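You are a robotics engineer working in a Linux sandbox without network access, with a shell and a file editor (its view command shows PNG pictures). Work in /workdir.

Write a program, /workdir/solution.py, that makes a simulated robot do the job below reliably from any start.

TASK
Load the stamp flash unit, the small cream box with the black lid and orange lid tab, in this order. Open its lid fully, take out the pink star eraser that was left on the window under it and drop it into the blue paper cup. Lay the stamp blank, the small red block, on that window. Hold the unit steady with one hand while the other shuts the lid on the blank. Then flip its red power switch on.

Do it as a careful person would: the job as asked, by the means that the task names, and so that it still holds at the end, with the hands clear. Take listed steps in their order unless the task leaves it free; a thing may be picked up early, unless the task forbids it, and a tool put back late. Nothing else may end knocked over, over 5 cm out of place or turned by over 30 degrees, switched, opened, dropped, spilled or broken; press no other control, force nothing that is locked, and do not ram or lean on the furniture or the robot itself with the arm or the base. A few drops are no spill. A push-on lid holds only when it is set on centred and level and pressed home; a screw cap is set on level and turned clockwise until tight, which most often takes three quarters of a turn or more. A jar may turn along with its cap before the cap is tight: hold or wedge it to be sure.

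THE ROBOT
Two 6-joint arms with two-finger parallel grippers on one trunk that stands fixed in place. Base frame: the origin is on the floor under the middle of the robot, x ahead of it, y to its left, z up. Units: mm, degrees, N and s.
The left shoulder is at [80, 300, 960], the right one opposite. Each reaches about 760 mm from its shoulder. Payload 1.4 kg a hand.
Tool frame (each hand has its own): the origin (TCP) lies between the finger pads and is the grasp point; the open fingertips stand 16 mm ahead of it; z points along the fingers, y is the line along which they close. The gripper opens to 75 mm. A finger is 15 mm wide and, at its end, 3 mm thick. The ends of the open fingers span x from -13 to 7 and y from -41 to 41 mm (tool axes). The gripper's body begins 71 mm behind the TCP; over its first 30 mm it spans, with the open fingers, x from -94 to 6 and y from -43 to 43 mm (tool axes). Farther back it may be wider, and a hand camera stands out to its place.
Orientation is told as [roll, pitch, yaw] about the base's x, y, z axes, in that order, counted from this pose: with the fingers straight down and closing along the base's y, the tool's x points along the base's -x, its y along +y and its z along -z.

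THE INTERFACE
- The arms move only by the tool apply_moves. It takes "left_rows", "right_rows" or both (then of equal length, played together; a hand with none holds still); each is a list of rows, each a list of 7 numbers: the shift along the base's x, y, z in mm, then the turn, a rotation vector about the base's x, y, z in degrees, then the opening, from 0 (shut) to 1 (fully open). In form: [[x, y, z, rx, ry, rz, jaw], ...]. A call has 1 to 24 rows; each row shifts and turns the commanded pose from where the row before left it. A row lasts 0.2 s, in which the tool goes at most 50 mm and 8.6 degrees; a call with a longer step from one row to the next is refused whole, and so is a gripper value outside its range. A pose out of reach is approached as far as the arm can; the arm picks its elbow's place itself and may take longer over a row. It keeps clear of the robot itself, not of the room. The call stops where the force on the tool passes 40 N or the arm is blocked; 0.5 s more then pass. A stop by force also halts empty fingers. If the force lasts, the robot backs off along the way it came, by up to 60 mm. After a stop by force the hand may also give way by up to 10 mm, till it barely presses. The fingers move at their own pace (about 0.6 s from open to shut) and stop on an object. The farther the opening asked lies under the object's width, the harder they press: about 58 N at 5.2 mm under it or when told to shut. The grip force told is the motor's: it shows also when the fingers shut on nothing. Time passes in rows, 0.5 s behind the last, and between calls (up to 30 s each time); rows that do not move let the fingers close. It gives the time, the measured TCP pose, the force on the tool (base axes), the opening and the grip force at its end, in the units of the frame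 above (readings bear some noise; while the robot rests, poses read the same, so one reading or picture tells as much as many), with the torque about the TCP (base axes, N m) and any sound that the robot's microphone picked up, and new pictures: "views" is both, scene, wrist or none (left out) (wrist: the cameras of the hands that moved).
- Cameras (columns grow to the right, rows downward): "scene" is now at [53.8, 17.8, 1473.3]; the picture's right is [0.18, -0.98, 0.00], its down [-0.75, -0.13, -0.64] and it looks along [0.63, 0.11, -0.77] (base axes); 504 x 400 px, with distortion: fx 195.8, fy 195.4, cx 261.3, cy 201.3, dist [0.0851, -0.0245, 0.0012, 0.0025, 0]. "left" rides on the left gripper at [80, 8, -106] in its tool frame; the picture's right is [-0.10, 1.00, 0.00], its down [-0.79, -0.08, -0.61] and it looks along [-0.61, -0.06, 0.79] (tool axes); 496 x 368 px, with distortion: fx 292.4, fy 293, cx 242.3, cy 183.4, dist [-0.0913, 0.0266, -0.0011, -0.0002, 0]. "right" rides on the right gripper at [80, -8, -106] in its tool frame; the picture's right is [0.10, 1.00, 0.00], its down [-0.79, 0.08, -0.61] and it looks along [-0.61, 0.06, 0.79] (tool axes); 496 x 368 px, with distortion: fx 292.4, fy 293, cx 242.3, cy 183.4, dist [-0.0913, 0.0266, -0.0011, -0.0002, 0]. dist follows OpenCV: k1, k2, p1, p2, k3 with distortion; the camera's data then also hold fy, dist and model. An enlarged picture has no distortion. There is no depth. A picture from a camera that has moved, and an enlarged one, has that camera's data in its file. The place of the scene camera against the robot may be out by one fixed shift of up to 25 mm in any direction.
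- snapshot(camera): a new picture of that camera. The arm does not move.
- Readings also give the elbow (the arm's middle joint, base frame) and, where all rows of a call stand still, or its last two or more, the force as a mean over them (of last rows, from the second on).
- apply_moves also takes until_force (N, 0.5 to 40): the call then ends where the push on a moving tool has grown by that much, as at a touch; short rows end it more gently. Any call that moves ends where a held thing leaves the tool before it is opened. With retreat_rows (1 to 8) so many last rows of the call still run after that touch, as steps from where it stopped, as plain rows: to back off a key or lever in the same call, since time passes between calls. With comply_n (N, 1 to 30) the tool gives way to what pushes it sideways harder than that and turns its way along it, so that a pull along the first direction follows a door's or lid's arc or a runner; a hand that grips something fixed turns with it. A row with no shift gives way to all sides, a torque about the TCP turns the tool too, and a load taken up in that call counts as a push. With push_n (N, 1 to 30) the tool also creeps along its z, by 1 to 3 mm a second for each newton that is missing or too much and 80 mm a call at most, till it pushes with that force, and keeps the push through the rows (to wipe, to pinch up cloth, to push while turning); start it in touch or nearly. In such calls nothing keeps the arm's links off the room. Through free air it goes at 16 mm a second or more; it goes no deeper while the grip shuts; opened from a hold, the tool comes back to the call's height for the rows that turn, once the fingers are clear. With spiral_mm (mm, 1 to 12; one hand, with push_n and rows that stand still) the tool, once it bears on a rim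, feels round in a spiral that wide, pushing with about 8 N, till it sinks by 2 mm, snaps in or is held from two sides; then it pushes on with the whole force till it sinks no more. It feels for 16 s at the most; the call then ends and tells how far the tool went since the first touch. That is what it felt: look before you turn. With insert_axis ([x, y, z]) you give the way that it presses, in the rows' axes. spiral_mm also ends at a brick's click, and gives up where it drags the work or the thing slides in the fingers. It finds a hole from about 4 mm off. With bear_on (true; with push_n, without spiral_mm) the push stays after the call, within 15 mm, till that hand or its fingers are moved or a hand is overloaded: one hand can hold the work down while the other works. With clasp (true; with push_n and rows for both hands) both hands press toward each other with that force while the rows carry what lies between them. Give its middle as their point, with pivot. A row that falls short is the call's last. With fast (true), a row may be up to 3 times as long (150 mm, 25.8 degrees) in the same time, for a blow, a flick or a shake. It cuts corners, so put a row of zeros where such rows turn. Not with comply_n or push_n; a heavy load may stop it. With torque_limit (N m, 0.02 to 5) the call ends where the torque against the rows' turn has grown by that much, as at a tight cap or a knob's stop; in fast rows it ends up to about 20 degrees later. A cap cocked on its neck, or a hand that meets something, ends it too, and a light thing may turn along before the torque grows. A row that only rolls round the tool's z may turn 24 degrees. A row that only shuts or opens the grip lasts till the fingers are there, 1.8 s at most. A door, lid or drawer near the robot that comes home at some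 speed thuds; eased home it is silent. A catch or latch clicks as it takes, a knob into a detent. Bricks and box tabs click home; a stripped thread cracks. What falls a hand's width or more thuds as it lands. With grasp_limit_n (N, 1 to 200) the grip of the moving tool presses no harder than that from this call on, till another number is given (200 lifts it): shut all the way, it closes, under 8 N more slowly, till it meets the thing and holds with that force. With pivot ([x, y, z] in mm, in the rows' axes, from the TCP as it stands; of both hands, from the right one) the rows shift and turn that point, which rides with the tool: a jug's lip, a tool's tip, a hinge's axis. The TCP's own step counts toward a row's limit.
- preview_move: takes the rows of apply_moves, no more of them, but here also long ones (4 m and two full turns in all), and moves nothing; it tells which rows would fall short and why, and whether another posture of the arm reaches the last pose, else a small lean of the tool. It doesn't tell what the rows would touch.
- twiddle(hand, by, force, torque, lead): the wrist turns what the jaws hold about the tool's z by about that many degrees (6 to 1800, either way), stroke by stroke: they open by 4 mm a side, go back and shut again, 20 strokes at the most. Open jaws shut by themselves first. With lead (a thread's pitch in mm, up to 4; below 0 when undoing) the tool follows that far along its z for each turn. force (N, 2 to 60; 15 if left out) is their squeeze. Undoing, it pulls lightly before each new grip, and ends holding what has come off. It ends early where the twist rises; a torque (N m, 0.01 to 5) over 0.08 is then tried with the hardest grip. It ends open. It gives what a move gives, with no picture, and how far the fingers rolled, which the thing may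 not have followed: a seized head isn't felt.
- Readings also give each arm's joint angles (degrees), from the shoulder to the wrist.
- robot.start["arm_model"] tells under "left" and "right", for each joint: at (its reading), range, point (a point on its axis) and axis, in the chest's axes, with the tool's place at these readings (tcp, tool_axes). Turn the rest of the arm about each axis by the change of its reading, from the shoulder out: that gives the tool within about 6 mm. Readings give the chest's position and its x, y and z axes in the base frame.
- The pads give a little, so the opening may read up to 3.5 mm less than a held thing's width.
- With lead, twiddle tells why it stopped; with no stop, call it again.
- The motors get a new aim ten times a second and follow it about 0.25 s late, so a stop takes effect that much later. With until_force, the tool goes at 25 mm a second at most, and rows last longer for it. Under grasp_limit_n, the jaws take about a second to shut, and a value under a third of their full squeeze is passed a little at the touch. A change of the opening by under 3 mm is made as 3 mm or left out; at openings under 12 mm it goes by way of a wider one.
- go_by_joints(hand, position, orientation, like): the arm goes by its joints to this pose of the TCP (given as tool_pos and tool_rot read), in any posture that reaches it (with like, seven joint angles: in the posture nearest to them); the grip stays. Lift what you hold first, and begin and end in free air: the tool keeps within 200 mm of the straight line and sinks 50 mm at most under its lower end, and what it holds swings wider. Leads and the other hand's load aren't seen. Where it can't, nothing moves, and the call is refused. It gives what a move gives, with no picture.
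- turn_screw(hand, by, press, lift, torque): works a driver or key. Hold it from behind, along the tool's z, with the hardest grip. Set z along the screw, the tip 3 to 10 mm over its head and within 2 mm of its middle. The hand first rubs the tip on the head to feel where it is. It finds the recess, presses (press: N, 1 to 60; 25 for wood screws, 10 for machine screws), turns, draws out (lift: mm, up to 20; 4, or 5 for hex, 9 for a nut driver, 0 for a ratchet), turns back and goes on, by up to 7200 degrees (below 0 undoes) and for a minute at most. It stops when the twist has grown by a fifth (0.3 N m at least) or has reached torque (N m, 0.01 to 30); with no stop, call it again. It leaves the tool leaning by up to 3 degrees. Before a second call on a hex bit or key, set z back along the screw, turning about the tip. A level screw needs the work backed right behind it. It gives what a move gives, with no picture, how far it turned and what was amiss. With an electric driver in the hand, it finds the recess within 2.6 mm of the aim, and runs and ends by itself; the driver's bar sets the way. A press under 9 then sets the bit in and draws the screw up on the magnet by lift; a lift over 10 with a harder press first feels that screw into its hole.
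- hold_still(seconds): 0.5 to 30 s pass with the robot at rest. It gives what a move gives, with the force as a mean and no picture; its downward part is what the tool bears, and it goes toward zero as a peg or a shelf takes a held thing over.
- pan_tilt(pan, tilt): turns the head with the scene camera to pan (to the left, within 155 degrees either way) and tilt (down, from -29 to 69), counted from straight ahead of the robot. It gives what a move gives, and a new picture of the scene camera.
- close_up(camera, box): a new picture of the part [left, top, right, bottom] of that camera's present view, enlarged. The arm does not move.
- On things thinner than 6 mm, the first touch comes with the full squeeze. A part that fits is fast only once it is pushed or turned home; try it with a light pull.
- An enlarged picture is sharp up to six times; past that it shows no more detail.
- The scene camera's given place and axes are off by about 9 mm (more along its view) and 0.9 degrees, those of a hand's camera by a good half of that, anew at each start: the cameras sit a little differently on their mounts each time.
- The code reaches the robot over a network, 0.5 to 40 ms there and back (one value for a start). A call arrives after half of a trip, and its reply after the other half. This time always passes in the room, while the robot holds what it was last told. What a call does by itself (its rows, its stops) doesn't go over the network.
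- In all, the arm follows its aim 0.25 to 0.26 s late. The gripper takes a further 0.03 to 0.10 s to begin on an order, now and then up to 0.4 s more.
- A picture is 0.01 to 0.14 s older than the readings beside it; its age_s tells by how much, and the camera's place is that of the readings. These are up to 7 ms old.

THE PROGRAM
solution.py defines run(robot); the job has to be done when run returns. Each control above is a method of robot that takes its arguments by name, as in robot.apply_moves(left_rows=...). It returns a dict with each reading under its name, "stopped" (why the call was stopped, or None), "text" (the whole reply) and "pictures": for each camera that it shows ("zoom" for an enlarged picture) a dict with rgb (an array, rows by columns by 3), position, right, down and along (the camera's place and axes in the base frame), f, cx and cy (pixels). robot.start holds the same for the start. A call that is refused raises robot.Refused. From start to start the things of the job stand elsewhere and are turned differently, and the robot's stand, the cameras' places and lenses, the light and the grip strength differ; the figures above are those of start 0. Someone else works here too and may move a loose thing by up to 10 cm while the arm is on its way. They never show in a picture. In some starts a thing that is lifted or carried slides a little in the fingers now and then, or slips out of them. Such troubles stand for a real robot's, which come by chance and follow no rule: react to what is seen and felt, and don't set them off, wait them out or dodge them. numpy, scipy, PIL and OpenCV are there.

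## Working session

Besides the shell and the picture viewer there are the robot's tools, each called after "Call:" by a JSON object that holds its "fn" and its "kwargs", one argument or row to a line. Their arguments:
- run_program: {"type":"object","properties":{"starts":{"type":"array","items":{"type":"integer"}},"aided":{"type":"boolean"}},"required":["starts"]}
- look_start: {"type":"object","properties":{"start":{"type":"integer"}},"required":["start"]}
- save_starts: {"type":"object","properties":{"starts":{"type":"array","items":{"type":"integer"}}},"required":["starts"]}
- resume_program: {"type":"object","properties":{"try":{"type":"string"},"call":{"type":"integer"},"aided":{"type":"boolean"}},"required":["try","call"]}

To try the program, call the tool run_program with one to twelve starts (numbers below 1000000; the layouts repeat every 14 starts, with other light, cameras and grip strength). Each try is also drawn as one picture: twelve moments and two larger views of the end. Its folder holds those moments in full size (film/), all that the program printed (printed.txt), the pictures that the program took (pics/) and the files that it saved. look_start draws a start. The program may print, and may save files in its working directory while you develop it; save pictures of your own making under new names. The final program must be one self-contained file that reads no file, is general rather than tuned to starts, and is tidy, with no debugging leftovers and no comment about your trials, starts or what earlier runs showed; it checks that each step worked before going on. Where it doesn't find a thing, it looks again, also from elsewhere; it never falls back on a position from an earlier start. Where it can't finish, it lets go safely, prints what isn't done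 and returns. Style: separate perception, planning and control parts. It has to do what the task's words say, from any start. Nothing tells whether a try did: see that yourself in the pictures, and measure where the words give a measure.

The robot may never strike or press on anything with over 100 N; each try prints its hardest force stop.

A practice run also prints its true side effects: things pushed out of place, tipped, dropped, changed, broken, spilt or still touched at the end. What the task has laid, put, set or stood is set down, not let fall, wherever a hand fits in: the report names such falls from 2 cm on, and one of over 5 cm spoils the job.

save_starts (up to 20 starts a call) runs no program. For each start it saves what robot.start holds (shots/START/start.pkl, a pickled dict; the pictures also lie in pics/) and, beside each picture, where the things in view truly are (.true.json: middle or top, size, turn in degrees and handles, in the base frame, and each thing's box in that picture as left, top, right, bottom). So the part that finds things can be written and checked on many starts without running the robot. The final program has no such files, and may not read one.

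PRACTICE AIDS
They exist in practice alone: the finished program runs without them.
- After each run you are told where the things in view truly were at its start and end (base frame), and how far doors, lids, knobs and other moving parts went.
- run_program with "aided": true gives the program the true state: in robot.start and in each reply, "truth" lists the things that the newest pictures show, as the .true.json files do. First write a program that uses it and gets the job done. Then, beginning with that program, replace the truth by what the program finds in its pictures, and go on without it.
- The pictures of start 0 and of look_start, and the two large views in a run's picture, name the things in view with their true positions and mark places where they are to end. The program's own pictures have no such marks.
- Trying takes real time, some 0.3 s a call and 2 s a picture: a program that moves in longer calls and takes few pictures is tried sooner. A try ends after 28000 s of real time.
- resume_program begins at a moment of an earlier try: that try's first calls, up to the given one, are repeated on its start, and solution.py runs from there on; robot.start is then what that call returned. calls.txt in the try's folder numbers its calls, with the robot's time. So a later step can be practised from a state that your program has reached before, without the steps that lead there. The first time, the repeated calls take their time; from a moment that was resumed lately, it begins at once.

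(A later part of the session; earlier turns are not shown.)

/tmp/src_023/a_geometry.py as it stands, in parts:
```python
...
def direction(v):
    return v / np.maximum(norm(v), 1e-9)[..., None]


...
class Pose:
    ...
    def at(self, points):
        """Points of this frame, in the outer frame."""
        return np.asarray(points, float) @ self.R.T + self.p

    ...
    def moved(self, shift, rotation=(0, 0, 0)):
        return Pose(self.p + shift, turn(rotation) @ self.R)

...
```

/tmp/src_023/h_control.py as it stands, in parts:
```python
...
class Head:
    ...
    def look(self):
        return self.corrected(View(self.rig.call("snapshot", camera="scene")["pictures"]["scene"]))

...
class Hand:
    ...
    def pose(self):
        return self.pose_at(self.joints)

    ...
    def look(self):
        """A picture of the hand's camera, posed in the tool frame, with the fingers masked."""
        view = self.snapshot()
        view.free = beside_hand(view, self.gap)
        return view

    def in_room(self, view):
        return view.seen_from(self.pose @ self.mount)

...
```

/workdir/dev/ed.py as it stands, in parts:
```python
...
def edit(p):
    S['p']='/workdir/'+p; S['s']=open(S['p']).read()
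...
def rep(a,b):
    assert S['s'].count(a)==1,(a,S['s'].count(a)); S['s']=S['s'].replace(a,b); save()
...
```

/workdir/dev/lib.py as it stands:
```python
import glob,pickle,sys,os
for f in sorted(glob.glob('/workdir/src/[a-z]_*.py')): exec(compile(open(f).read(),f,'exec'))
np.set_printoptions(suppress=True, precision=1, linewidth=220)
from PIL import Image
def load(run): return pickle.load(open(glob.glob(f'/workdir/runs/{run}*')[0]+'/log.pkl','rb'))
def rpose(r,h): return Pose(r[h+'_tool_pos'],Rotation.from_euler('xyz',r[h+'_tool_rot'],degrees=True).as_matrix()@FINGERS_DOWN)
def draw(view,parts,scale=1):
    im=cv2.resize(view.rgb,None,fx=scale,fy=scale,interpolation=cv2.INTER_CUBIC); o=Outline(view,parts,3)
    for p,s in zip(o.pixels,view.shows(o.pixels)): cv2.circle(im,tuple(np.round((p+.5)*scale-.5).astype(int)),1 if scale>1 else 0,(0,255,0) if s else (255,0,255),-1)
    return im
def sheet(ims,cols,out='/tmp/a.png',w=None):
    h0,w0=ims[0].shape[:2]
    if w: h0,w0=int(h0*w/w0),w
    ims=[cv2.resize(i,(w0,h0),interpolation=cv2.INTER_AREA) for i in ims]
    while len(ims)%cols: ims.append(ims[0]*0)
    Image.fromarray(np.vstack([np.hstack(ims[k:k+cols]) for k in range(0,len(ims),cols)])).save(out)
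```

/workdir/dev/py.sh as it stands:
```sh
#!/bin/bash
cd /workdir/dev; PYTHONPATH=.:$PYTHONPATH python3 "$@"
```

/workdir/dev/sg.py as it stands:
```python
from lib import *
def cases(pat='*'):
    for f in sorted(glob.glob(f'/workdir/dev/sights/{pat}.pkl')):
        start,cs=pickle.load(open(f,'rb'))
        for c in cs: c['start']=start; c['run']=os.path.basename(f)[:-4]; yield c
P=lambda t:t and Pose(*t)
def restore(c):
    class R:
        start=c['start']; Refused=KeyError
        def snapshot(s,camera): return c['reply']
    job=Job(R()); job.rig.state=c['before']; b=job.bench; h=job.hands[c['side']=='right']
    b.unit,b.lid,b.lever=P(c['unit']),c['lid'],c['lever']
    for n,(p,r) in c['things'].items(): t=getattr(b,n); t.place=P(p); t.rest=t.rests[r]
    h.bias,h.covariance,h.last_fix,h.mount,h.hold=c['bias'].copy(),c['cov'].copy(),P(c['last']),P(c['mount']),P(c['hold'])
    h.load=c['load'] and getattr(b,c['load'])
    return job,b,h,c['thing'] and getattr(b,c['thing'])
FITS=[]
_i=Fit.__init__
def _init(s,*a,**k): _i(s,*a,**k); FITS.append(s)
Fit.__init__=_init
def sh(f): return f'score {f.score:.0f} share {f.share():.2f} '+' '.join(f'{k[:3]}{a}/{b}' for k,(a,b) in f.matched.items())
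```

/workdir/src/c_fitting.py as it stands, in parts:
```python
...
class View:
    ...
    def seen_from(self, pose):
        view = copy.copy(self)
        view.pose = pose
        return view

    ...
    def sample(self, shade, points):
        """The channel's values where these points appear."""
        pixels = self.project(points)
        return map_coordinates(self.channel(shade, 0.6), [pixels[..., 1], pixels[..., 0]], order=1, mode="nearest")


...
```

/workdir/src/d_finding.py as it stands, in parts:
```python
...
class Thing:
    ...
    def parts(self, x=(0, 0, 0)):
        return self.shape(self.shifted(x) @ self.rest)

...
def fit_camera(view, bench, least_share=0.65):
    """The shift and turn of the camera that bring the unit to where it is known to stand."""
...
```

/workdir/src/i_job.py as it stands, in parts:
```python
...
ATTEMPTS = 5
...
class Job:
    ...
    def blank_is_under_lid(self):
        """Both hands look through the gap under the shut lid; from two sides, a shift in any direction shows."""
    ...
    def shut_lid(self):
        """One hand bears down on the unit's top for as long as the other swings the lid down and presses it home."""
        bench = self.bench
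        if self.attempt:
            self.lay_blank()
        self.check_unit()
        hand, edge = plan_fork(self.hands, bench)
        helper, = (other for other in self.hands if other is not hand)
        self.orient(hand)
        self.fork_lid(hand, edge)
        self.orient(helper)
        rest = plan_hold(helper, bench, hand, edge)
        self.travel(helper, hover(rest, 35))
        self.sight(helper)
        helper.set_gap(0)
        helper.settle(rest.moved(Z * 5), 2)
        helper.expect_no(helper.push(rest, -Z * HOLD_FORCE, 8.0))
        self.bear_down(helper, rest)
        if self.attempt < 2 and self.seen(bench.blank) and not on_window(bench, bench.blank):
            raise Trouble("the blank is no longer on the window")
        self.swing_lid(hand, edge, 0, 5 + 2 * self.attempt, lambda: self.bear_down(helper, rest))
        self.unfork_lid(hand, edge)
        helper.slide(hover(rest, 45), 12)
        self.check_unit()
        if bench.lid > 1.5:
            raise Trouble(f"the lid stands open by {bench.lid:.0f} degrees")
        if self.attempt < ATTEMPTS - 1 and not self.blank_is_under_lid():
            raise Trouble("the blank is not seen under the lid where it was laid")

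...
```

Call:
{"fn": "run_program", "kwargs": {
  "starts": [412,413,414,415,416,417,418,419,420,421,409,410]
}}

```text
start 412: the program ran to its end; ended at 355 s after 199 calls; force stops 0; side effects: none; picture: runs/032_start412/film.png
truly, at the start (base frame, mm): flash unit lid middle [683.0, -87.0, 991.0], turned to -0.0 degrees (shut 0.0, open 100.0); treat cup middle [510.0, -348.0, 915.0], turned 73.0 degrees; stamp blank middle [534.0, 76.0, 891.0], turned -30.0 degrees; stamp flash unit middle [670.0, -100.0, 931.0], turned -45.0 degrees; stamp flash unit power switch middle [547.0, -124.0, 916.0], turned to -0.0 degrees (shut 0.0, open 48.0); sign pouch middle [520.0, 350.0, 881.0], turned -91.0 degrees; sign pouch middle [524.0, 344.0, 882.0], turned -93.0 degrees; mini notebook drawer middle [631.0, 268.0, 759.0], slid to 0.0 (shut 0.0, open 315.0); bunting flag middle [525.0, -470.0, 880.0], its own corners [[460.0, -415.0, 880.0], [460.0, -525.0, 880.0], [590.0, -525.0, 880.0], [590.0, -415.0, 880.0]], 100% lying open; heat bench ribbon spool drawer middle [631.0, -398.0, 759.0], slid to 0.0 (shut 0.0, open 315.0); laminator middle [760.0, 340.0, 960.0], turned -90.0 degrees; stamp flash unit flash button middle [674.0, -195.0, 964.0], slid to -0.0 (shut 0.0, open 3.0); presser foot middle [710.0, -376.0, 995.0], slid to 30.0 (shut 0.0, open 30.0)
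truly, at the end (base frame, mm): flash unit lid middle [683.0, -87.0, 992.0], turned to 0.3 degrees (shut 0.0, open 100.0); treat cup middle [510.0, -348.0, 915.0], turned 73.0 degrees; stamp blank middle [677.0, -97.0, 971.0], turned -73.0 degrees; flash window top [672.0, -98.0, 960.0], turned -45.0 degrees; stamp flash unit middle [670.0, -100.0, 931.0], turned -45.0 degrees; stamp flash unit power switch middle [547.0, -123.0, 928.0], turned to 48.0 degrees (shut 0.0, open 48.0); sign pouch middle [520.0, 350.0, 881.0], turned -91.0 degrees; sign pouch middle [524.0, 344.0, 882.0], turned -93.0 degrees; bunting flag middle [525.0, -470.0, 880.0], its own corners [[460.0, -415.0, 880.0], [460.0, -525.0, 880.0], [590.0, -525.0, 880.0], [590.0, -415.0, 880.0]], 100% lying open; laminator power switch middle [630.0, 375.0, 934.0], turned to -0.0 degrees (shut 0.0, open 48.0); tacker needle bar middle [700.0, -405.0, 1026.0], slid to -0.0 (shut 0.0, open 40.0); bar tack machine sew button middle [632.0, -540.0, 934.0], slid to -0.0 (shut 0.0, open 3.0); presser foot middle [710.0, -376.0, 995.0], slid to 30.0 (shut 0.0, open 30.0); bar tack machine power switch middle [637.0, -620.0, 984.0], turned to -0.0 degrees (shut 0.0, open 48.0); thread reel middle [700.0, -540.0, 1154.0], turned -90.0 degrees; stamp flash unit flash button middle [674.0, -195.0, 964.0], slid to -0.0 (shut 0.0, open 3.0)
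truly, parts that move: flash unit lid turns from 0 (shut) to 100 (open) degrees: -0 at the start, -0 to 100 on the way, 0.3 at the end; stamp flash unit power switch turns from 0 (shut) to 48 (open) degrees: -0 at the start, -0 to 48 on the way, 48 at the end; mini notebook drawer slides from 0 (shut) to 315 (open) mm: 0 at the start, 0 to 0 on the way, 0 at the end; heat bench ribbon spool drawer slides from 0 (shut) to 315 (open) mm: 0 at the start, 0 to 0 on the way, 0 at the end; stamp flash unit flash button slides from 0 (shut) to 3 (open) mm: -0 at the start, -0 to -0 on the way, -0 at the end; presser foot slides from 0 (shut) to 30 (open) mm: 30 at the start, 30 to 30 on the way, 30 at the end; laminator power switch turns from 0 (shut) to 48 (open) degrees: -0 at the start, -0 to -0 on the way, -0 at the end; bar tack machine power switch turns from 0 (shut) to 48 (open) degrees: -0 at the start, -0 to -0 on the way, -0 at the end
Done: the eraser is in the cup, the blank lies under the shut lid, and the unit is on.

start 413: the simulator could not run this start; take another

start 414: the program ran to its end; ended at 375 s after 207 calls; force stops 0; side effects: none; picture: runs/032_start414/film.png
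truly, at the start (base frame, mm): flash unit lid middle [733.0, 63.0, 991.0], turned to -0.0 degrees (shut 0.0, open 100.0); treat cup middle [587.0, -159.0, 915.0], turned -90.0 degrees; stamp blank middle [540.0, 217.0, 891.0], turned -143.0 degrees; stamp flash unit middle [720.0, 50.0, 931.0], turned -45.0 degrees; stamp flash unit power switch middle [597.0, 26.0, 916.0], turned to -0.0 degrees (shut 0.0, open 48.0); bunting flag middle [575.0, -320.0, 880.0], its own corners [[510.0, -265.0, 880.0], [510.0, -375.0, 880.0], [640.0, -375.0, 880.0], [640.0, -265.0, 880.0]], 100% lying open; sign pouch middle [574.0, 494.0, 882.0], turned -93.0 degrees; sign pouch middle [570.0, 500.0, 881.0], turned -91.0 degrees; heat bench ribbon spool drawer middle [681.0, -248.0, 759.0], slid to 0.0 (shut 0.0, open 315.0); mini notebook drawer middle [681.0, 418.0, 759.0], slid to 0.0 (shut 0.0, open 315.0); bar tack machine power switch middle [687.0, -470.0, 984.0], turned to -0.0 degrees (shut 0.0, open 48.0); laminator power switch middle [680.0, 525.0, 934.0], turned to -0.0 degrees (shut 0.0, open 48.0); presser foot middle [760.0, -226.0, 995.0], slid to 30.0 (shut 0.0, open 30.0); stamp flash unit flash button middle [724.0, -45.0, 964.0], slid to -0.0 (shut 0.0, open 3.0)
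truly, at the end (base frame, mm): flash unit lid middle [733.0, 63.0, 992.0], turned to 0.2 degrees (shut 0.0, open 100.0); treat cup middle [587.0, -159.0, 915.0], turned -90.0 degrees; stamp blank middle [721.0, 53.0, 971.0], turned 160.0 degrees; flash window top [722.0, 52.0, 960.0], turned -45.0 degrees; stamp flash unit middle [720.0, 50.0, 931.0], turned -45.0 degrees; stamp flash unit power switch middle [598.0, 27.0, 928.0], turned to 48.0 degrees (shut 0.0, open 48.0); bunting flag middle [575.0, -320.0, 880.0], its own corners [[510.0, -265.0, 880.0], [510.0, -375.0, 880.0], [640.0, -375.0, 880.0], [640.0, -265.0, 880.0]], 100% lying open; sign pouch middle [574.0, 494.0, 882.0], turned -93.0 degrees; sign pouch middle [570.0, 500.0, 881.0], turned -91.0 degrees; bar tack machine power switch middle [687.0, -470.0, 984.0], turned to -0.0 degrees (shut 0.0, open 48.0); bar tack machine sew button middle [682.0, -390.0, 934.0], slid to -0.0 (shut 0.0, open 3.0); laminator power switch middle [680.0, 525.0, 934.0], turned to -0.0 degrees (shut 0.0, open 48.0); thread reel middle [750.0, -390.0, 1154.0], turned -90.0 degrees; tacker handwheel middle [750.0, -523.0, 1085.0], turned to 0.0 degrees (shut 0.0, open 360.0); tacker needle bar middle [750.0, -255.0, 1026.0], slid to -0.0 (shut 0.0, open 40.0); presser foot middle [760.0, -226.0, 995.0], slid to 30.0 (shut 0.0, open 30.0)
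truly, parts that move: flash unit lid turns from 0 (shut) to 100 (open) degrees: -0 at the start, -0 to 100 on the way, 0.2 at the end; stamp flash unit power switch turns from 0 (shut) to 48 (open) degrees: -0 at the start, -0 to 48 on the way, 48 at the end; heat bench ribbon spool drawer slides from 0 (shut) to 315 (open) mm: 0 at the start, 0 to 0 on the way, 0 at the end; mini notebook drawer slides from 0 (shut) to 315 (open) mm: 0 at the start, 0 to 0 on the way, 0 at the end; bar tack machine power switch turns from 0 (shut) to 48 (open) degrees: -0 at the start, -0 to -0 on the way, -0 at the end; laminator power switch turns from 0 (shut) to 48 (open) degrees: -0 at the start, -0 to -0 on the way, -0 at the end; presser foot slides from 0 (shut) to 30 (open) mm: 30 at the start, 30 to 30 on the way, 30 at the end; stamp flash unit flash button slides from 0 (shut) to 3 (open) mm: -0 at the start, -0 to -0 on the way, -0 at the end
Done: the eraser is in the cup, the blank lies under the shut lid, and the unit is on.

start 415: the program ran to its end; ended at 363 s after 201 calls; force stops 0; side effects: none; picture: runs/032_start415/film.png
truly, at the start (base frame, mm): flash unit lid middle [633.0, 63.0, 991.0], turned to -0.0 degrees (shut 0.0, open 100.0); treat cup middle [502.0, -200.0, 915.0], turned 37.0 degrees; stamp blank middle [435.0, 272.0, 891.0], turned 107.0 degrees; stamp flash unit middle [620.0, 50.0, 931.0], turned -45.0 degrees; stamp flash unit power switch middle [497.0, 26.0, 916.0], turned to -0.0 degrees (shut 0.0, open 48.0); bunting flag middle [475.0, -320.0, 880.0], its own corners [[410.0, -265.0, 880.0], [410.0, -375.0, 880.0], [540.0, -375.0, 880.0], [540.0, -265.0, 880.0]], 100% lying open; sign pouch middle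 [474.0, 494.0, 882.0], turned -93.0 degrees; sign pouch middle [470.0, 500.0, 881.0], turned -91.0 degrees; bar tack machine sew button middle [582.0, -390.0, 934.0], slid to -0.0 (shut 0.0, open 3.0); heat bench ribbon spool drawer middle [581.0, -248.0, 759.0], slid to 0.0 (shut 0.0, open 315.0); mini notebook drawer middle [581.0, 418.0, 759.0], slid to 0.0 (shut 0.0, open 315.0); bar tack machine power switch middle [587.0, -470.0, 984.0], turned to -0.0 degrees (shut 0.0, open 48.0); laminator power switch middle [580.0, 525.0, 934.0], turned to -0.0 degrees (shut 0.0, open 48.0); presser foot middle [660.0, -226.0, 995.0], slid to 30.0 (shut 0.0, open 30.0); stamp flash unit flash button middle [624.0, -45.0, 964.0], slid to -0.0 (shut 0.0, open 3.0); thread reel middle [650.0, -390.0, 1154.0], turned -90.0 degrees
truly, at the end (base frame, mm): flash unit lid middle [633.0, 63.0, 992.0], turned to 0.2 degrees (shut 0.0, open 100.0); treat cup middle [502.0, -200.0, 915.0], turned 37.0 degrees; stamp blank middle [618.0, 55.0, 971.0], turned 65.0 degrees; flash window top [622.0, 52.0, 960.0], turned -45.0 degrees; stamp flash unit middle [620.0, 50.0, 931.0], turned -45.0 degrees; stamp flash unit power switch middle [498.0, 27.0, 928.0], turned to 48.0 degrees (shut 0.0, open 48.0); bunting flag middle [475.0, -320.0, 880.0], its own corners [[410.0, -265.0, 880.0], [410.0, -375.0, 880.0], [540.0, -375.0, 880.0], [540.0, -265.0, 880.0]], 100% lying open; sign pouch middle [474.0, 494.0, 882.0], turned -93.0 degrees; sign pouch middle [470.0, 500.0, 881.0], turned -91.0 degrees; bar tack machine power switch middle [587.0, -470.0, 984.0], turned to -0.0 degrees (shut 0.0, open 48.0); bar tack machine sew button middle [582.0, -390.0, 934.0], slid to -0.0 (shut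 0.0, open 3.0); laminator power switch middle [580.0, 525.0, 934.0], turned to -0.0 degrees (shut 0.0, open 48.0); thread reel middle [650.0, -390.0, 1154.0], turned -90.0 degrees; tacker needle bar middle [650.0, -255.0, 1026.0], slid to -0.0 (shut 0.0, open 40.0); tacker handwheel middle [650.0, -523.0, 1085.0], turned to 0.0 degrees (shut 0.0, open 360.0); presser foot middle [660.0, -226.0, 995.0], slid to 30.0 (shut 0.0, open 30.0)
truly, parts that move: flash unit lid turns from 0 (shut) to 100 (open) degrees: -0 at the start, -0 to 100 on the way, 0.2 at the end; stamp flash unit power switch turns from 0 (shut) to 48 (open) degrees: -0 at the start, -0 to 48 on the way, 48 at the end; bar tack machine sew button slides from 0 (shut) to 3 (open) mm: -0 at the start, -0 to -0 on the way, -0 at the end; heat bench ribbon spool drawer slides from 0 (shut) to 315 (open) mm: 0 at the start, 0 to 0 on the way, 0 at the end; mini notebook drawer slides from 0 (shut) to 315 (open) mm: 0 at the start, 0 to 0 on the way, 0 at the end; bar tack machine power switch turns from 0 (shut) to 48 (open) degrees: -0 at the start, -0 to -0 on the way, -0 at the end; laminator power switch turns from 0 (shut) to 48 (open) degrees: -0 at the start, -0 to -0 on the way, -0 at the end; presser foot slides from 0 (shut) to 30 (open) mm: 30 at the start, 30 to 30 on the way, 30 at the end
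Done: the eraser is in the cup, the blank lies under the shut lid, and the unit is on.

start 416: the program ran to its end; ended at 347 s after 200 calls; force stops 0; side effects: none; picture: runs/032_start416/film.png
truly, at the start (base frame, mm): flash unit lid middle [633.0, -37.0, 991.0], turned to -0.0 degrees (shut 0.0, open 100.0); treat cup middle [468.0, -240.0, 915.0], turned 0.0 degrees; stamp blank middle [444.0, 141.0, 891.0], turned 136.0 degrees; stamp flash unit middle [620.0, -50.0, 931.0], turned -45.0 degrees; stamp flash unit power switch middle [497.0, -74.0, 916.0], turned to -0.0 degrees (shut 0.0, open 48.0); sign pouch middle [470.0, 400.0, 881.0], turned -91.0 degrees; sign pouch middle [474.0, 394.0, 882.0], turned -93.0 degrees; bunting flag middle [475.0, -420.0, 880.0], its own corners [[410.0, -365.0, 880.0], [410.0, -475.0, 880.0], [540.0, -475.0, 880.0], [540.0, -365.0, 880.0]], 100% lying open; mini notebook drawer middle [581.0, 318.0, 759.0], slid to 0.0 (shut 0.0, open 315.0); heat bench ribbon spool drawer middle [581.0, -348.0, 759.0], slid to 0.0 (shut 0.0, open 315.0); stamp flash unit flash button middle [624.0, -145.0, 964.0], slid to -0.0 (shut 0.0, open 3.0); presser foot middle [660.0, -326.0, 995.0], slid to 30.0 (shut 0.0, open 30.0); bar tack machine power switch middle [587.0, -570.0, 984.0], turned to -0.0 degrees (shut 0.0, open 48.0); laminator middle [710.0, 390.0, 960.0], turned -90.0 degrees
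truly, at the end (base frame, mm): flash unit lid middle [633.0, -37.0, 992.0], turned to 0.3 degrees (shut 0.0, open 100.0); treat cup middle [468.0, -240.0, 915.0], turned 0.0 degrees; stamp blank middle [626.0, -46.0, 971.0], turned 113.0 degrees; flash window top [622.0, -48.0, 960.0], turned -45.0 degrees; stamp flash unit middle [620.0, -50.0, 931.0], turned -45.0 degrees; stamp flash unit power switch middle [498.0, -73.0, 928.0], turned to 48.0 degrees (shut 0.0, open 48.0); sign pouch middle [470.0, 400.0, 881.0], turned -91.0 degrees; sign pouch middle [474.0, 394.0, 882.0], turned -93.0 degrees; bunting flag middle [475.0, -420.0, 880.0], its own corners [[410.0, -365.0, 880.0], [410.0, -475.0, 880.0], [540.0, -475.0, 880.0], [540.0, -365.0, 880.0]], 100% lying open; laminator power switch middle [580.0, 425.0, 934.0], turned to -0.0 degrees (shut 0.0, open 48.0); bar tack machine sew button middle [582.0, -490.0, 934.0], slid to -0.0 (shut 0.0, open 3.0); tacker needle bar middle [650.0, -355.0, 1026.0], slid to -0.0 (shut 0.0, open 40.0); bar tack machine power switch middle [587.0, -570.0, 984.0], turned to -0.0 degrees (shut 0.0, open 48.0); presser foot middle [660.0, -326.0, 995.0], slid to 30.0 (shut 0.0, open 30.0); thread reel middle [650.0, -490.0, 1154.0], turned -90.0 degrees; stamp flash unit flash button middle [624.0, -145.0, 964.0], slid to -0.0 (shut 0.0, open 3.0)
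truly, parts that move: flash unit lid turns from 0 (shut) to 100 (open) degrees: -0 at the start, -0 to 100 on the way, 0.3 at the end; stamp flash unit power switch turns from 0 (shut) to 48 (open) degrees: -0 at the start, -0 to 48 on the way, 48 at the end; mini notebook drawer slides from 0 (shut) to 315 (open) mm: 0 at the start, 0 to 0 on the way, 0 at the end; heat bench ribbon spool drawer slides from 0 (shut) to 315 (open) mm: 0 at the start, 0 to 0 on the way, 0 at the end; stamp flash unit flash button slides from 0 (shut) to 3 (open) mm: -0 at the start, -0 to -0 on the way, -0 at the end; presser foot slides from 0 (shut) to 30 (open) mm: 30 at the start, 30 to 30 on the way, 30 at the end; bar tack machine power switch turns from 0 (shut) to 48 (open) degrees: -0 at the start, -0 to -0 on the way, -0 at the end; laminator power switch turns from 0 (shut) to 48 (open) degrees: -0 at the start, -0 to -0 on the way, -0 at the end
Done: the eraser is in the cup, the blank lies under the shut lid, and the unit is on.

start 417: the program ran to its end; ended at 486 s after 259 calls; force stops 0; side effects: none; picture: runs/032_start417/film.png
truly, at the start (base frame, mm): flash unit lid middle [683.0, -37.0, 991.0], turned to -0.0 degrees (shut 0.0, open 100.0); treat cup middle [542.0, -242.0, 915.0], turned 2.0 degrees; stamp blank middle [579.0, 131.0, 891.0], turned -49.0 degrees; stamp flash unit middle [670.0, -50.0, 931.0], turned -45.0 degrees; stamp flash unit power switch middle [547.0, -74.0, 916.0], turned to -0.0 degrees (shut 0.0, open 48.0); sign pouch middle [524.0, 394.0, 882.0], turned -93.0 degrees; sign pouch middle [520.0, 400.0, 881.0], turned -91.0 degrees; bunting flag middle [525.0, -420.0, 880.0], its own corners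 [[460.0, -365.0, 880.0], [460.0, -475.0, 880.0], [590.0, -475.0, 880.0], [590.0, -365.0, 880.0]], 100% lying open; mini notebook drawer middle [631.0, 318.0, 759.0], slid to 0.0 (shut 0.0, open 315.0); heat bench ribbon spool drawer middle [631.0, -348.0, 759.0], slid to 0.0 (shut 0.0, open 315.0); stamp flash unit flash button middle [674.0, -145.0, 964.0], slid to -0.0 (shut 0.0, open 3.0); presser foot middle [710.0, -326.0, 995.0], slid to 30.0 (shut 0.0, open 30.0); bar tack machine power switch middle [637.0, -570.0, 984.0], turned to -0.0 degrees (shut 0.0, open 48.0); laminator middle [760.0, 390.0, 960.0], turned -90.0 degrees; thread reel middle [700.0, -490.0, 1154.0], turned -90.0 degrees
truly, at the end (base frame, mm): flash unit lid middle [683.0, -37.0, 992.0], turned to 0.2 degrees (shut 0.0, open 100.0); treat cup middle [542.0, -242.0, 915.0], turned 2.0 degrees; stamp blank middle [677.0, -45.0, 971.0], turned -31.0 degrees; flash window top [672.0, -48.0, 960.0], turned -45.0 degrees; stamp flash unit middle [670.0, -50.0, 931.0], turned -45.0 degrees; stamp flash unit power switch middle [548.0, -73.0, 928.0], turned to 48.0 degrees (shut 0.0, open 48.0); sign pouch middle [520.0, 400.0, 881.0], turned -91.0 degrees; bunting flag middle [525.0, -420.0, 880.0], its own corners [[460.0, -365.0, 880.0], [460.0, -475.0, 880.0], [590.0, -475.0, 880.0], [590.0, -365.0, 880.0]], 100% lying open; sign pouch middle [524.0, 394.0, 882.0], turned -93.0 degrees; laminator power switch middle [630.0, 425.0, 934.0], turned to -0.0 degrees (shut 0.0, open 48.0); bar tack machine sew button middle [632.0, -490.0, 934.0], slid to -0.0 (shut 0.0, open 3.0); tacker needle bar middle [700.0, -355.0, 1026.0], slid to -0.0 (shut 0.0, open 40.0); bar tack machine power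 switch middle [637.0, -570.0, 984.0], turned to -0.0 degrees (shut 0.0, open 48.0); presser foot middle [710.0, -326.0, 995.0], slid to 30.0 (shut 0.0, open 30.0); thread reel middle [700.0, -490.0, 1154.0], turned -90.0 degrees; stamp flash unit flash button middle [674.0, -145.0, 964.0], slid to -0.0 (shut 0.0, open 3.0)
truly, parts that move: flash unit lid turns from 0 (shut) to 100 (open) degrees: -0 at the start, -0 to 100 on the way, 0.2 at the end; stamp flash unit power switch turns from 0 (shut) to 48 (open) degrees: -0 at the start, -0 to 48 on the way, 48 at the end; mini notebook drawer slides from 0 (shut) to 315 (open) mm: 0 at the start, 0 to 0 on the way, 0 at the end; heat bench ribbon spool drawer slides from 0 (shut) to 315 (open) mm: 0 at the start, 0 to 0 on the way, 0 at the end; stamp flash unit flash button slides from 0 (shut) to 3 (open) mm: -0 at the start, -0 to -0 on the way, -0 at the end; presser foot slides from 0 (shut) to 30 (open) mm: 30 at the start, 30 to 30 on the way, 30 at the end; bar tack machine power switch turns from 0 (shut) to 48 (open) degrees: -0 at the start, -0 to -0 on the way, -0 at the end; laminator power switch turns from 0 (shut) to 48 (open) degrees: -0 at the start, -0 to -0 on the way, -0 at the end
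shut_lid: the blank is no longer on the window
Done: the eraser is in the cup, the blank lies under the shut lid, and the unit is on.

start 418: the program ran to its end; ended at 367 s after 202 calls; force stops 0; side effects: none; picture: runs/032_start418/film.png
truly, at the start (base frame, mm): flash unit lid middle [683.0, -87.0, 991.0], turned to -0.0 degrees (shut 0.0, open 100.0); treat cup middle [475.0, -279.0, 915.0], turned -2.0 degrees; stamp blank middle [573.0, 177.0, 891.0], turned -47.0 degrees; stamp flash unit middle [670.0, -100.0, 931.0], turned -45.0 degrees; stamp flash unit power switch middle [547.0, -124.0, 916.0], turned to -0.0 degrees (shut 0.0, open 48.0); sign pouch middle [520.0, 350.0, 881.0], turned -91.0 degrees; sign pouch middle [524.0, 344.0, 882.0], turned -93.0 degrees; mini notebook drawer middle [631.0, 268.0, 759.0], slid to 0.0 (shut 0.0, open 315.0); bunting flag middle [525.0, -470.0, 880.0], its own corners [[460.0, -415.0, 880.0], [460.0, -525.0, 880.0], [590.0, -525.0, 880.0], [590.0, -415.0, 880.0]], 100% lying open; heat bench ribbon spool drawer middle [631.0, -398.0, 759.0], slid to 0.0 (shut 0.0, open 315.0); laminator middle [760.0, 340.0, 960.0], turned -90.0 degrees; stamp flash unit flash button middle [674.0, -195.0, 964.0], slid to -0.0 (shut 0.0, open 3.0); bar tack machine sew button middle [632.0, -540.0, 934.0], slid to -0.0 (shut 0.0, open 3.0); presser foot middle [710.0, -376.0, 995.0], slid to 30.0 (shut 0.0, open 30.0)
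truly, at the end (base frame, mm): flash unit lid middle [683.0, -87.0, 992.0], turned to 0.2 degrees (shut 0.0, open 100.0); treat cup middle [475.0, -279.0, 915.0], turned -2.0 degrees; stamp blank middle [673.0, -98.0, 971.0], turned -34.0 degrees; flash window top [672.0, -98.0, 960.0], turned -45.0 degrees; stamp flash unit middle [670.0, -100.0, 931.0], turned -45.0 degrees; stamp flash unit power switch middle [548.0, -123.0, 928.0], turned to 48.0 degrees (shut 0.0, open 48.0); sign pouch middle [520.0, 350.0, 881.0], turned -91.0 degrees; sign pouch middle [524.0, 344.0, 882.0], turned -93.0 degrees; bunting flag middle [525.0, -470.0, 880.0], its own corners [[460.0, -415.0, 880.0], [460.0, -525.0, 880.0], [590.0, -525.0, 880.0], [590.0, -415.0, 880.0]], 100% lying open; laminator power switch middle [630.0, 375.0, 934.0], turned to -0.0 degrees (shut 0.0, open 48.0); bar tack machine sew button middle [632.0, -540.0, 934.0], slid to -0.0 (shut 0.0, open 3.0); tacker needle bar middle [700.0, -405.0, 1026.0], slid to -0.0 (shut 0.0, open 40.0); presser foot middle [710.0, -376.0, 995.0], slid to 30.0 (shut 0.0, open 30.0); bar tack machine power switch middle [637.0, -620.0, 984.0], turned to -0.0 degrees (shut 0.0, open 48.0); thread reel middle [700.0, -540.0, 1154.0], turned -90.0 degrees; stamp flash unit flash button middle [674.0, -195.0, 964.0], slid to -0.0 (shut 0.0, open 3.0)
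truly, parts that move: flash unit lid turns from 0 (shut) to 100 (open) degrees: -0 at the start, -0 to 100 on the way, 0.2 at the end; stamp flash unit power switch turns from 0 (shut) to 48 (open) degrees: -0 at the start, -0 to 48 on the way, 48 at the end; mini notebook drawer slides from 0 (shut) to 315 (open) mm: 0 at the start, 0 to 0 on the way, 0 at the end; heat bench ribbon spool drawer slides from 0 (shut) to 315 (open) mm: 0 at the start, 0 to 0 on the way, 0 at the end; stamp flash unit flash button slides from 0 (shut) to 3 (open) mm: -0 at the start, -0 to -0 on the way, -0 at the end; bar tack machine sew button slides from 0 (shut) to 3 (open) mm: -0 at the start, -0 to -0 on the way, -0 at the end; presser foot slides from 0 (shut) to 30 (open) mm: 30 at the start, 30 to 30 on the way, 30 at the end; laminator power switch turns from 0 (shut) to 48 (open) degrees: -0 at the start, -0 to -0 on the way, -0 at the end
Done: the eraser is in the cup, the blank lies under the shut lid, and the unit is on.

start 419: the program ran to its end; ended at 367 s after 206 calls; force stops 0; side effects: none; picture: runs/032_start419/film.png
truly, at the start (base frame, mm): flash unit lid middle [633.0, 63.0, 991.0], turned to -0.0 degrees (shut 0.0, open 100.0); treat cup middle [510.0, -179.0, 915.0], turned 40.0 degrees; stamp blank middle [492.0, 313.0, 891.0], turned 101.0 degrees; stamp flash unit middle [620.0, 50.0, 931.0], turned -45.0 degrees; stamp flash unit power switch middle [497.0, 26.0, 916.0], turned to -0.0 degrees (shut 0.0, open 48.0); bunting flag middle [475.0, -320.0, 880.0], its own corners [[410.0, -265.0, 880.0], [410.0, -375.0, 880.0], [540.0, -375.0, 880.0], [540.0, -265.0, 880.0]], 100% lying open; sign pouch middle [474.0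, 494.0, 882.0], turned -93.0 degrees; sign pouch middle [470.0, 500.0, 881.0], turned -91.0 degrees; bar tack machine sew button middle [582.0, -390.0, 934.0], slid to -0.0 (shut 0.0, open 3.0); heat bench ribbon spool drawer middle [581.0, -248.0, 759.0], slid to 0.0 (shut 0.0, open 315.0); mini notebook drawer middle [581.0, 418.0, 759.0], slid to 0.0 (shut 0.0, open 315.0); bar tack machine power switch middle [587.0, -470.0, 984.0], turned to -0.0 degrees (shut 0.0, open 48.0); laminator power switch middle [580.0, 525.0, 934.0], turned to -0.0 degrees (shut 0.0, open 48.0); presser foot middle [660.0, -226.0, 995.0], slid to 30.0 (shut 0.0, open 30.0); stamp flash unit flash button middle [624.0, -45.0, 964.0], slid to -0.0 (shut 0.0, open 3.0); thread reel middle [650.0, -390.0, 1154.0], turned -90.0 degrees
truly, at the end (base frame, mm): flash unit lid middle [633.0, 63.0, 992.0], turned to 0.3 degrees (shut 0.0, open 100.0); treat cup middle [510.0, -179.0, 915.0], turned 40.0 degrees; stamp blank middle [625.0, 54.0, 971.0], turned 65.0 degrees; flash window top [622.0, 52.0, 960.0], turned -45.0 degrees; stamp flash unit middle [620.0, 50.0, 931.0], turned -45.0 degrees; stamp flash unit power switch middle [498.0, 27.0, 928.0], turned to 48.0 degrees (shut 0.0, open 48.0); sign pouch middle [474.0, 494.0, 882.0], turned -93.0 degrees; sign pouch middle [470.0, 500.0, 881.0], turned -91.0 degrees; bunting flag middle [475.0, -320.0, 880.0], its own corners [[410.0, -265.0, 880.0], [410.0, -375.0, 880.0], [540.0, -375.0, 880.0], [540.0, -265.0, 880.0]], 100% lying open; bar tack machine power switch middle [587.0, -470.0, 984.0], turned to -0.0 degrees (shut 0.0, open 48.0); bar tack machine sew button middle [582.0, -390.0, 934.0], slid to -0.0 (shut 0.0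, open 3.0); laminator power switch middle [580.0, 525.0, 934.0], turned to -0.0 degrees (shut 0.0, open 48.0); thread reel middle [650.0, -390.0, 1154.0], turned -90.0 degrees; tacker handwheel middle [650.0, -523.0, 1085.0], turned to 0.0 degrees (shut 0.0, open 360.0); tacker needle bar middle [650.0, -255.0, 1026.0], slid to -0.0 (shut 0.0, open 40.0); presser foot middle [660.0, -226.0, 995.0], slid to 30.0 (shut 0.0, open 30.0)
truly, parts that move: flash unit lid turns from 0 (shut) to 100 (open) degrees: -0 at the start, -0 to 100 on the way, 0.3 at the end; stamp flash unit power switch turns from 0 (shut) to 48 (open) degrees: -0 at the start, -0 to 48 on the way, 48 at the end; bar tack machine sew button slides from 0 (shut) to 3 (open) mm: -0 at the start, -0 to -0 on the way, -0 at the end; heat bench ribbon spool drawer slides from 0 (shut) to 315 (open) mm: 0 at the start, 0 to 0 on the way, 0 at the end; mini notebook drawer slides from 0 (shut) to 315 (open) mm: 0 at the start, 0 to 0 on the way, 0 at the end; bar tack machine power switch turns from 0 (shut) to 48 (open) degrees: -0 at the start, -0 to -0 on the way, -0 at the end; laminator power switch turns from 0 (shut) to 48 (open) degrees: -0 at the start, -0 to -0 on the way, -0 at the end; presser foot slides from 0 (shut) to 30 (open) mm: 30 at the start, 30 to 30 on the way, 30 at the end
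Done: the eraser is in the cup, the blank lies under the shut lid, and the unit is on.

start 420: the simulator could not run this start; take another

start 421: the simulator could not run this start; take another

start 409: the simulator could not run this start; take another

start 410: the simulator could not run this start; take another
```

```bash
cd /workdir; for d in runs/032_start*; do echo "$d first $(stat -c %y $d/solution.py | cut -c12-19) lastpic $(ls -t $d/pics | head -1) $(stat -c %y $d/pics/$(ls -t $d/pics | head -1) | cut -c12-19) lastdbg $(ls $d | grep '^d[0-9]' | tail -1) $(stat -c %y $d/$(ls $d | grep '^d[0-9]' | tail -1) | cut -c12-19) notes $(ls $d/notes.txt 2>/dev/null | wc -l)"; done; echo; for d in runs/027_start*; do echo "$d first $(stat -c %y $d/solution.py | cut -c12-19) lastpic $(ls -t $d/pics | head -1) $(stat -c %y $d/pics/$(ls -t $d/pics | head -1) | cut -c12-19) notes $(ls $d/notes.txt 2>/dev/null | wc -l)"; done; df -h /workdir /tmp | cat; free -m; ps aux --sort=-%mem | head -8 | cut -c1-200
```

```text
runs/032_start409 first 04:41:07 lastpic 000_left.json 00:00:00 lastdbg d183_under.png 04:51:18 notes 0
runs/032_start410 first 04:41:07 lastpic 000_left.json 00:00:00 lastdbg d186_cup.png 04:51:37 notes 0
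runs/032_start412 first 04:42:06 lastpic 000_left.json 00:00:00 lastdbg d198_unit.png 05:02:54 notes 1
runs/032_start413 first 04:41:39 lastpic 000_left.json 00:00:00 lastdbg d141_blank.png 04:49:27 notes 0
runs/032_start414 first 04:41:36 lastpic 000_left.json 00:00:00 lastdbg d206_unit.png 05:03:12 notes 1
runs/032_start415 first 04:42:06 lastpic 000_left.json 00:00:00 lastdbg d200_unit.png 05:03:16 notes 1
runs/032_start416 first 04:42:04 lastpic 000_left.json 00:00:00 lastdbg d199_unit.png 05:02:47 notes 1
runs/032_start417 first 04:42:06 lastpic 000_left.json 00:00:00 lastdbg d258_unit.png 05:06:49 notes 1
runs/032_start418 first 04:41:39 lastpic 000_left.json 00:00:00 lastdbg d201_unit.png 05:02:54 notes 1
runs/032_start419 first 04:41:39 lastpic 000_left.json 00:00:00 lastdbg d205_unit.png 05:02:50 notes 1
runs/032_start420 first 04:41:07 lastpic 000_left.json 00:00:00 lastdbg d185_fix.png 04:51:26 notes 0
runs/032_start421 first 04:41:07 lastpic 000_left.json 00:00:00 lastdbg d180_fix.png 04:51:18 notes 0

runs/027_start212 first 02:36:46 lastpic 000_left.json 00:00:00 notes 0
runs/027_start213 first 02:35:50 lastpic 000_left.json 00:00:00 notes 1
runs/027_start214 first 02:36:52 lastpic 000_left.json 00:00:00 notes 1
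runs/027_start215 first 02:36:19 lastpic 000_left.json 00:00:00 notes 1
runs/027_start216 first 02:36:49 lastpic 000_left.json 00:00:00 notes 1
runs/027_start217 first 02:35:51 lastpic 000_left.json 00:00:00 notes 0
runs/027_start218 first 02:36:19 lastpic 000_left.json 00:00:00 notes 0
runs/027_start219 first 02:35:50 lastpic 000_left.json 00:00:00 notes 1
runs/027_start220 first 02:35:47 lastpic 000_left.json 00:00:00 notes 1
runs/027_start221 first 02:36:52 lastpic 000_left.json 00:00:00 notes 1
runs/027_start222 first 02:36:16 lastpic 000_left.json 00:00:00 notes 0
runs/027_start223 first 02:36:19 lastpic 000_left.json 00:00:00 notes 1
Filesystem      Size  Used Avail Use% Mounted on
/dev/vda        252G  8.4G   73G  11% /
/dev/vda        252G  8.4G   73G  11% /
               total        used        free      shared  buff/cache   available
Mem:            3984         286        3776          13          91        3698
Swap:              0           0           0
USER       PID %CPU %MEM    VSZ   RSS TTY      STAT START   TIME COMMAND
root         1  0.4  0.3  66244 13976 ?        S<Ll Dec29   2:38 /process_api --firecracker-init --addr 0.0.0.0:2024 --max-ws-buffer-size 32768 --block-local-connections --log-vsock-port 5002 --contro
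agent    26186  0.0  0.1   7112  4236 ?        R    05:42   0:00 ps aux --sort=-%mem
agent    26188  0.0  0.0   7696  3364 ?        S    05:42   0:00 cut -c1-200
agent    26187  0.0  0.0   7696  3300 ?        S    05:42   0:00 head -8
agent      434  0.0  0.0   5964  3224 ?        Ss   Dec29   0:00 bash /dev/fd/3
agent    25687  0.0  0.0   5964  3216 ?        S    05:42   0:00 bash /dev/fd/3
```

```bash
cd /workdir; grep -n "thing blank\|PRINT\|== " runs/032_start417/notes.txt | cut -c1-130 | tail -32
```

```text
19:[23] == open_lid 0 t 34.20
23:[26] == fork_lid 0 t 39.60
29:[32] == swing_lid 0 t 52.40
46:[48] == unfork_lid 0 t 80.50
52:[56] == bin_eraser 0 t 93.50
53:[56] == open_lid 0 t 93.50
58:[61] == take 0 t 93.50
69:[76] == drop_in_cup 0 t 121.60
79:[84] == eraser_is_in_cup 0 t 136.80
87:[93] == lay_blank 0 t 150.30
88:[93] == open_lid 0 t 150.30
90:[96]   thing blank True [581.  112.1 881.3] u [-191.6   63.8    0. ] 130 0
92:[96] == take 0 t 150.30
103:[109] == set_down 0 t 175.90
111:[120]   thing blank True [670.6 -66.3 961.3] u [-1.9  1.3 80. ] -31 0
112:[120] == shut_lid 0 t 197.30
116:[123] == fork_lid 0 t 205.50
130:[140]   thing blank True [631.  -41.6 961.3] u [-47.4  -9.3  80. ] -32 0
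131:[140] PRINT shut_lid: the blank is no longer on the window
132:[140] == shut_lid 1 t 235.80
133:[140] == lay_blank 1 t 235.80
134:[140] == open_lid 1 t 235.80
142:[153]   thing blank True [630.9 -41.7 961.3] u [-47.3  -9.4  80. ] 148 0
144:[153] == take 1 t 259.50
155:[166] == set_down 1 t 284.50
163:[176]   thing blank True [677.5 -63.5 961.3] u [ 1.   8.2 80. ] -31 0
167:[179] == fork_lid 1 t 308.90
181:[195]   thing blank True [677.6 -63.4 961.3] u [ 1.   8.4 80. ] 149 0
182:[195] == swing_lid 1 t 342.30
215:[214] == unfork_lid 1 t 394.00
231:[232] == switch_on 0 t 438.70
253:[259] PRINT Done: the eraser is in the cup, the blank lies under the shut lid, and the unit is on.
```

```bash
cd /workdir; cat > /tmp/y.py <<'E'
from sg import *
from multiprocessing import Pool
def one(f):
    out=[]
    for c in cases(f):
        if c['caller']!='blank_is_under_lid': continue
        job,b,h,t=restore(c); v=h.in_room(h.look()); e=fit_camera(v,b,0.3); v=v.seen_from(v.pose.moved(e[:3],e[3:]))
        k=b.blank.parts()[0]; a=direction(np.cross(k.pose.p-v.pose.p,Z)); w=np.abs(a@k.pose.R)@k.half
        f_=lambda o:v.sample('red',k.pose.at(np.outer((-5,-2,1),Z))[:,None]+np.outer(o,a)).max(0)
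        i=f_(np.arange(-w+7,w-7)); o=f_(np.r_[np.arange(-w-30,-w-6),np.arange(w+6,w+30)])
        out.append((c['side'][0],np.percentile(i,10),np.median(o),o.max()))
    return f+' '+' '.join('%s %.2f/%.2f/%.2f'%x for x in out[:3])
print(*Pool(2).map(one,[os.path.basename(f)[:-4] for f in sorted(glob.glob('sights/0[23][078]*.pkl'))],1),sep='\n')
E
dev/py.sh /tmp/y.py
cat > /tmp/z.py <<'E'
from lib import *
ims=[]
for d in sorted(glob.glob('/workdir/runs/03[12]_start*')):
    u=sorted(glob.glob(d+'/d*_under.png'))
    for f in u[-2:]: ims.append(np.array(Image.open(f).convert('RGB'))[20:200,130:400])
print(len(ims)); sheet(ims,6)
E
dev/py.sh /tmp/z.py
```

```text
027_start213 l 0.49/-0.01/0.05 r 0.44/0.03/0.09 l 0.46/-0.01/0.05
027_start214 l 0.44/-0.01/0.05 r 0.38/-0.02/0.06 l 0.43/-0.01/0.08
027_start215 l 0.45/-0.05/-0.04 r 0.37/-0.03/0.04 l 0.47/-0.05/-0.04
027_start216 l 0.46/-0.00/0.08 r 0.47/0.04/0.12 l 0.45/-0.00/0.07
027_start219 l 0.40/-0.03/0.06 r 0.31/0.01/0.05 l 0.42/-0.03/0.07
027_start220 l 0.31/-0.03/0.04 r 0.40/-0.01/0.08 l 0.31/-0.04/0.03
027_start221 l 0.47/-0.02/0.06 r 0.44/0.05/0.13 l 0.46/-0.02/0.06
027_start223 l 0.44/-0.02/0.06 r 0.33/-0.00/0.06 l 0.44/-0.02/0.06
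028_start19 l 0.40/-0.09/-0.06 r 0.37/-0.00/0.06 l 0.43/-0.08/-0.04
028_start6 l 0.43/0.00/0.07 r 0.42/-0.02/0.07 l 0.43/0.00/0.07
030_start301 l 0.47/-0.03/0.04 l 0.46/-0.03/0.05 r 0.44/0.03/0.09
030_start306 l 0.45/-0.06/0.03 l 0.45/-0.06/0.01 r 0.34/-0.05/0.03
030_start311 
28
```

View /tmp/a.png

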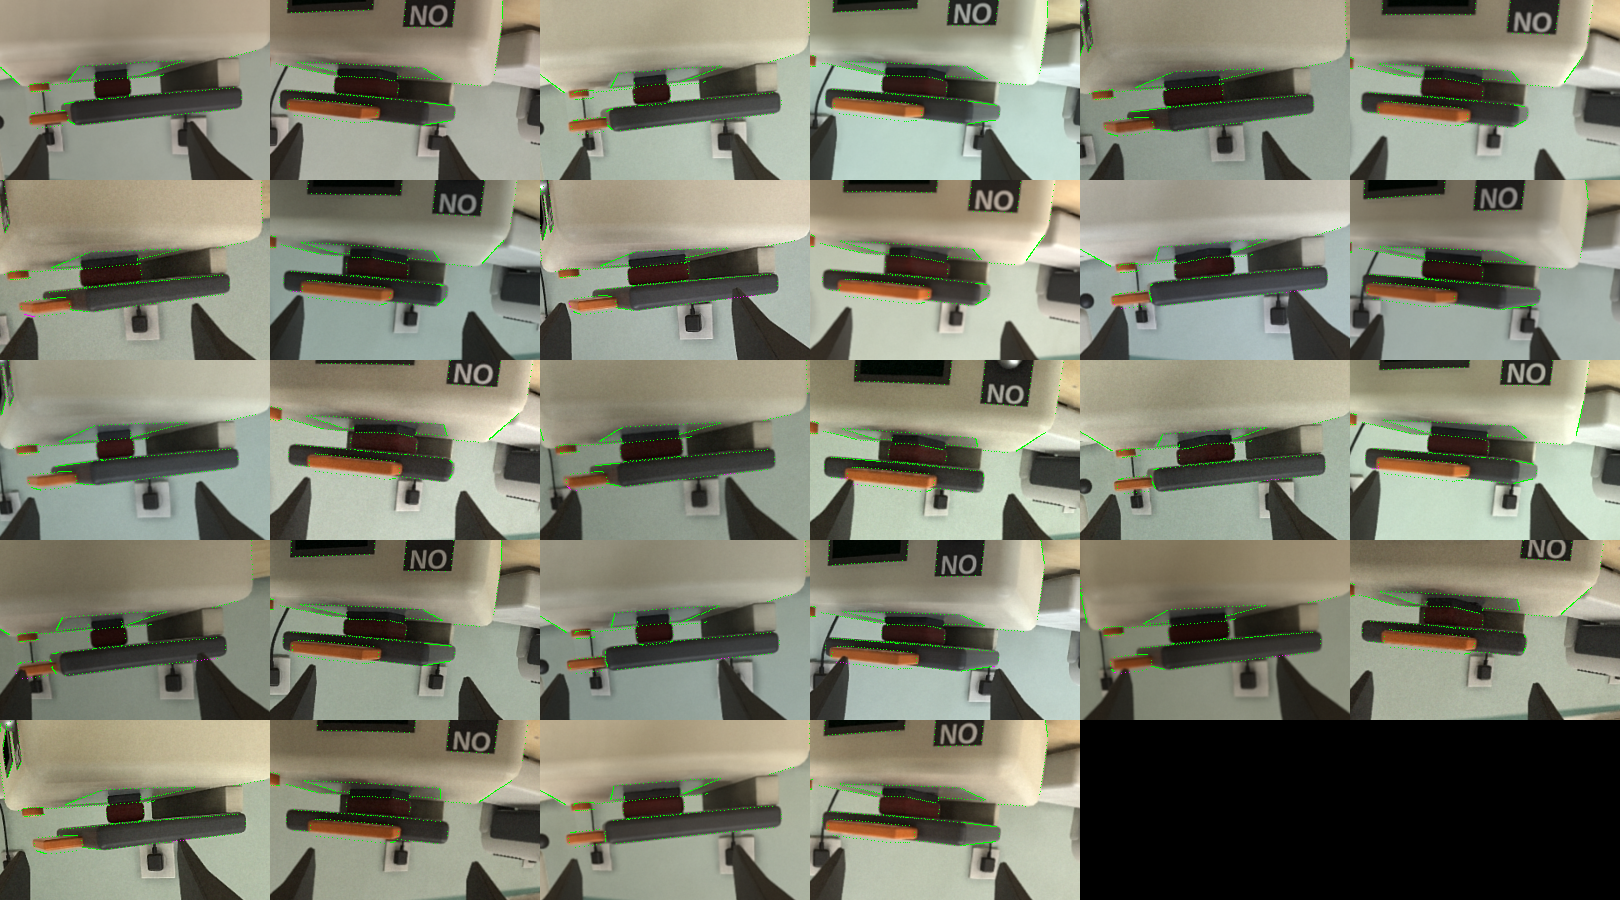

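```bash
cd /workdir; cat > /tmp/z.py <<'E'
from lib import *
a=np.array(Image.open('/tmp/a.png').convert('RGB')).astype(np.float32)
for name,(x,y),(lx,ly) in (('r2c2',(378,270),(420,294)),('r2c6',(1455,272),(1480,298)),('r4c6',(1455,619),(1500,642)),('r4c2',(375,630),(410,654))):
    f=lambda x,y:np.median(a[y-2:y+3,x-8:x+9].reshape(-1,3),0)
    p,q=f(x,y),f(lx,ly); print(name,p,'%.2f'%np.log((p[0]+25)/(p[1]+25)),'lid',q,'%.2f'%np.log((q[0]+25)/(q[1]+25)))
E
dev/py.sh /tmp/z.py
```

```text
r2c2 [39. 18. 15.] 0.40 lid [43. 44. 44.] -0.01
r2c6 [43. 19. 16.] 0.44 lid [44. 41. 39.] 0.04
r4c6 [44. 22. 17.] 0.38 lid [48. 44. 40.] 0.06
r4c2 [36. 16. 12.] 0.40 lid [41. 38. 35.] 0.05
```

```bash
cd /workdir; cat > /tmp/e.py <<'E'
from ed import *
edit('src/i_job.py')
rep("if self.attempt < ATTEMPTS - 1 and not self.blank_is_under_lid():","if not self.blank_is_under_lid():")
E
dev/py.sh /tmp/e.py; sed -i 's/\btrial\b/guess/g' src/d_finding.py; grep -n -A14 "^def fit_thing" src/d_finding.py; dev/build.sh final; awk 'length>120' solution.py | wc -l; grep -c -i "truth\|debug\|pickle\|open(\|imwrite\|trial" solution.py; python3 -m pyflakes solution.py 2>&1 | head -3; cp solution.py dev/final_v2.py; md5sum solution.py
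```

```text
169:def fit_thing(view, bench, thing, spot):
170-    """Looks for the thing near a spot on its support, in every turn and on each side. Tells whether it is there."""
171-    guess, screens, found = copy.copy(thing), blinds(bench.fixture()), []
172-    for guess.rest in thing.rests:
173-        for yaw in range(0, thing.period if guess.upright else 180, 24):
174-            guess.place = Pose(spot, turn(Z * yaw))
175-            fit = Fit(lambda x: (view, guess.parts(x) + screens), [12, 12, 15], 55, 3.0, 1)
176-            found.append((fit.share() - 0.03 * (not guess.upright), guess.shifted(fit.x), guess.rest))
177-    share, place, rest = max(found, key=lambda entry: entry[0])
178-    if share > 0.64:
179-        thing.place, thing.rest = place, rest
180-    return share > 0.64
181-
182-
183-def locate(thing, bench, view, enlarge):
1732 solution.py
0
0
python3.13: No module named pyflakes
6d658eb142dfefb3fcdc45e27207989d  solution.py
```

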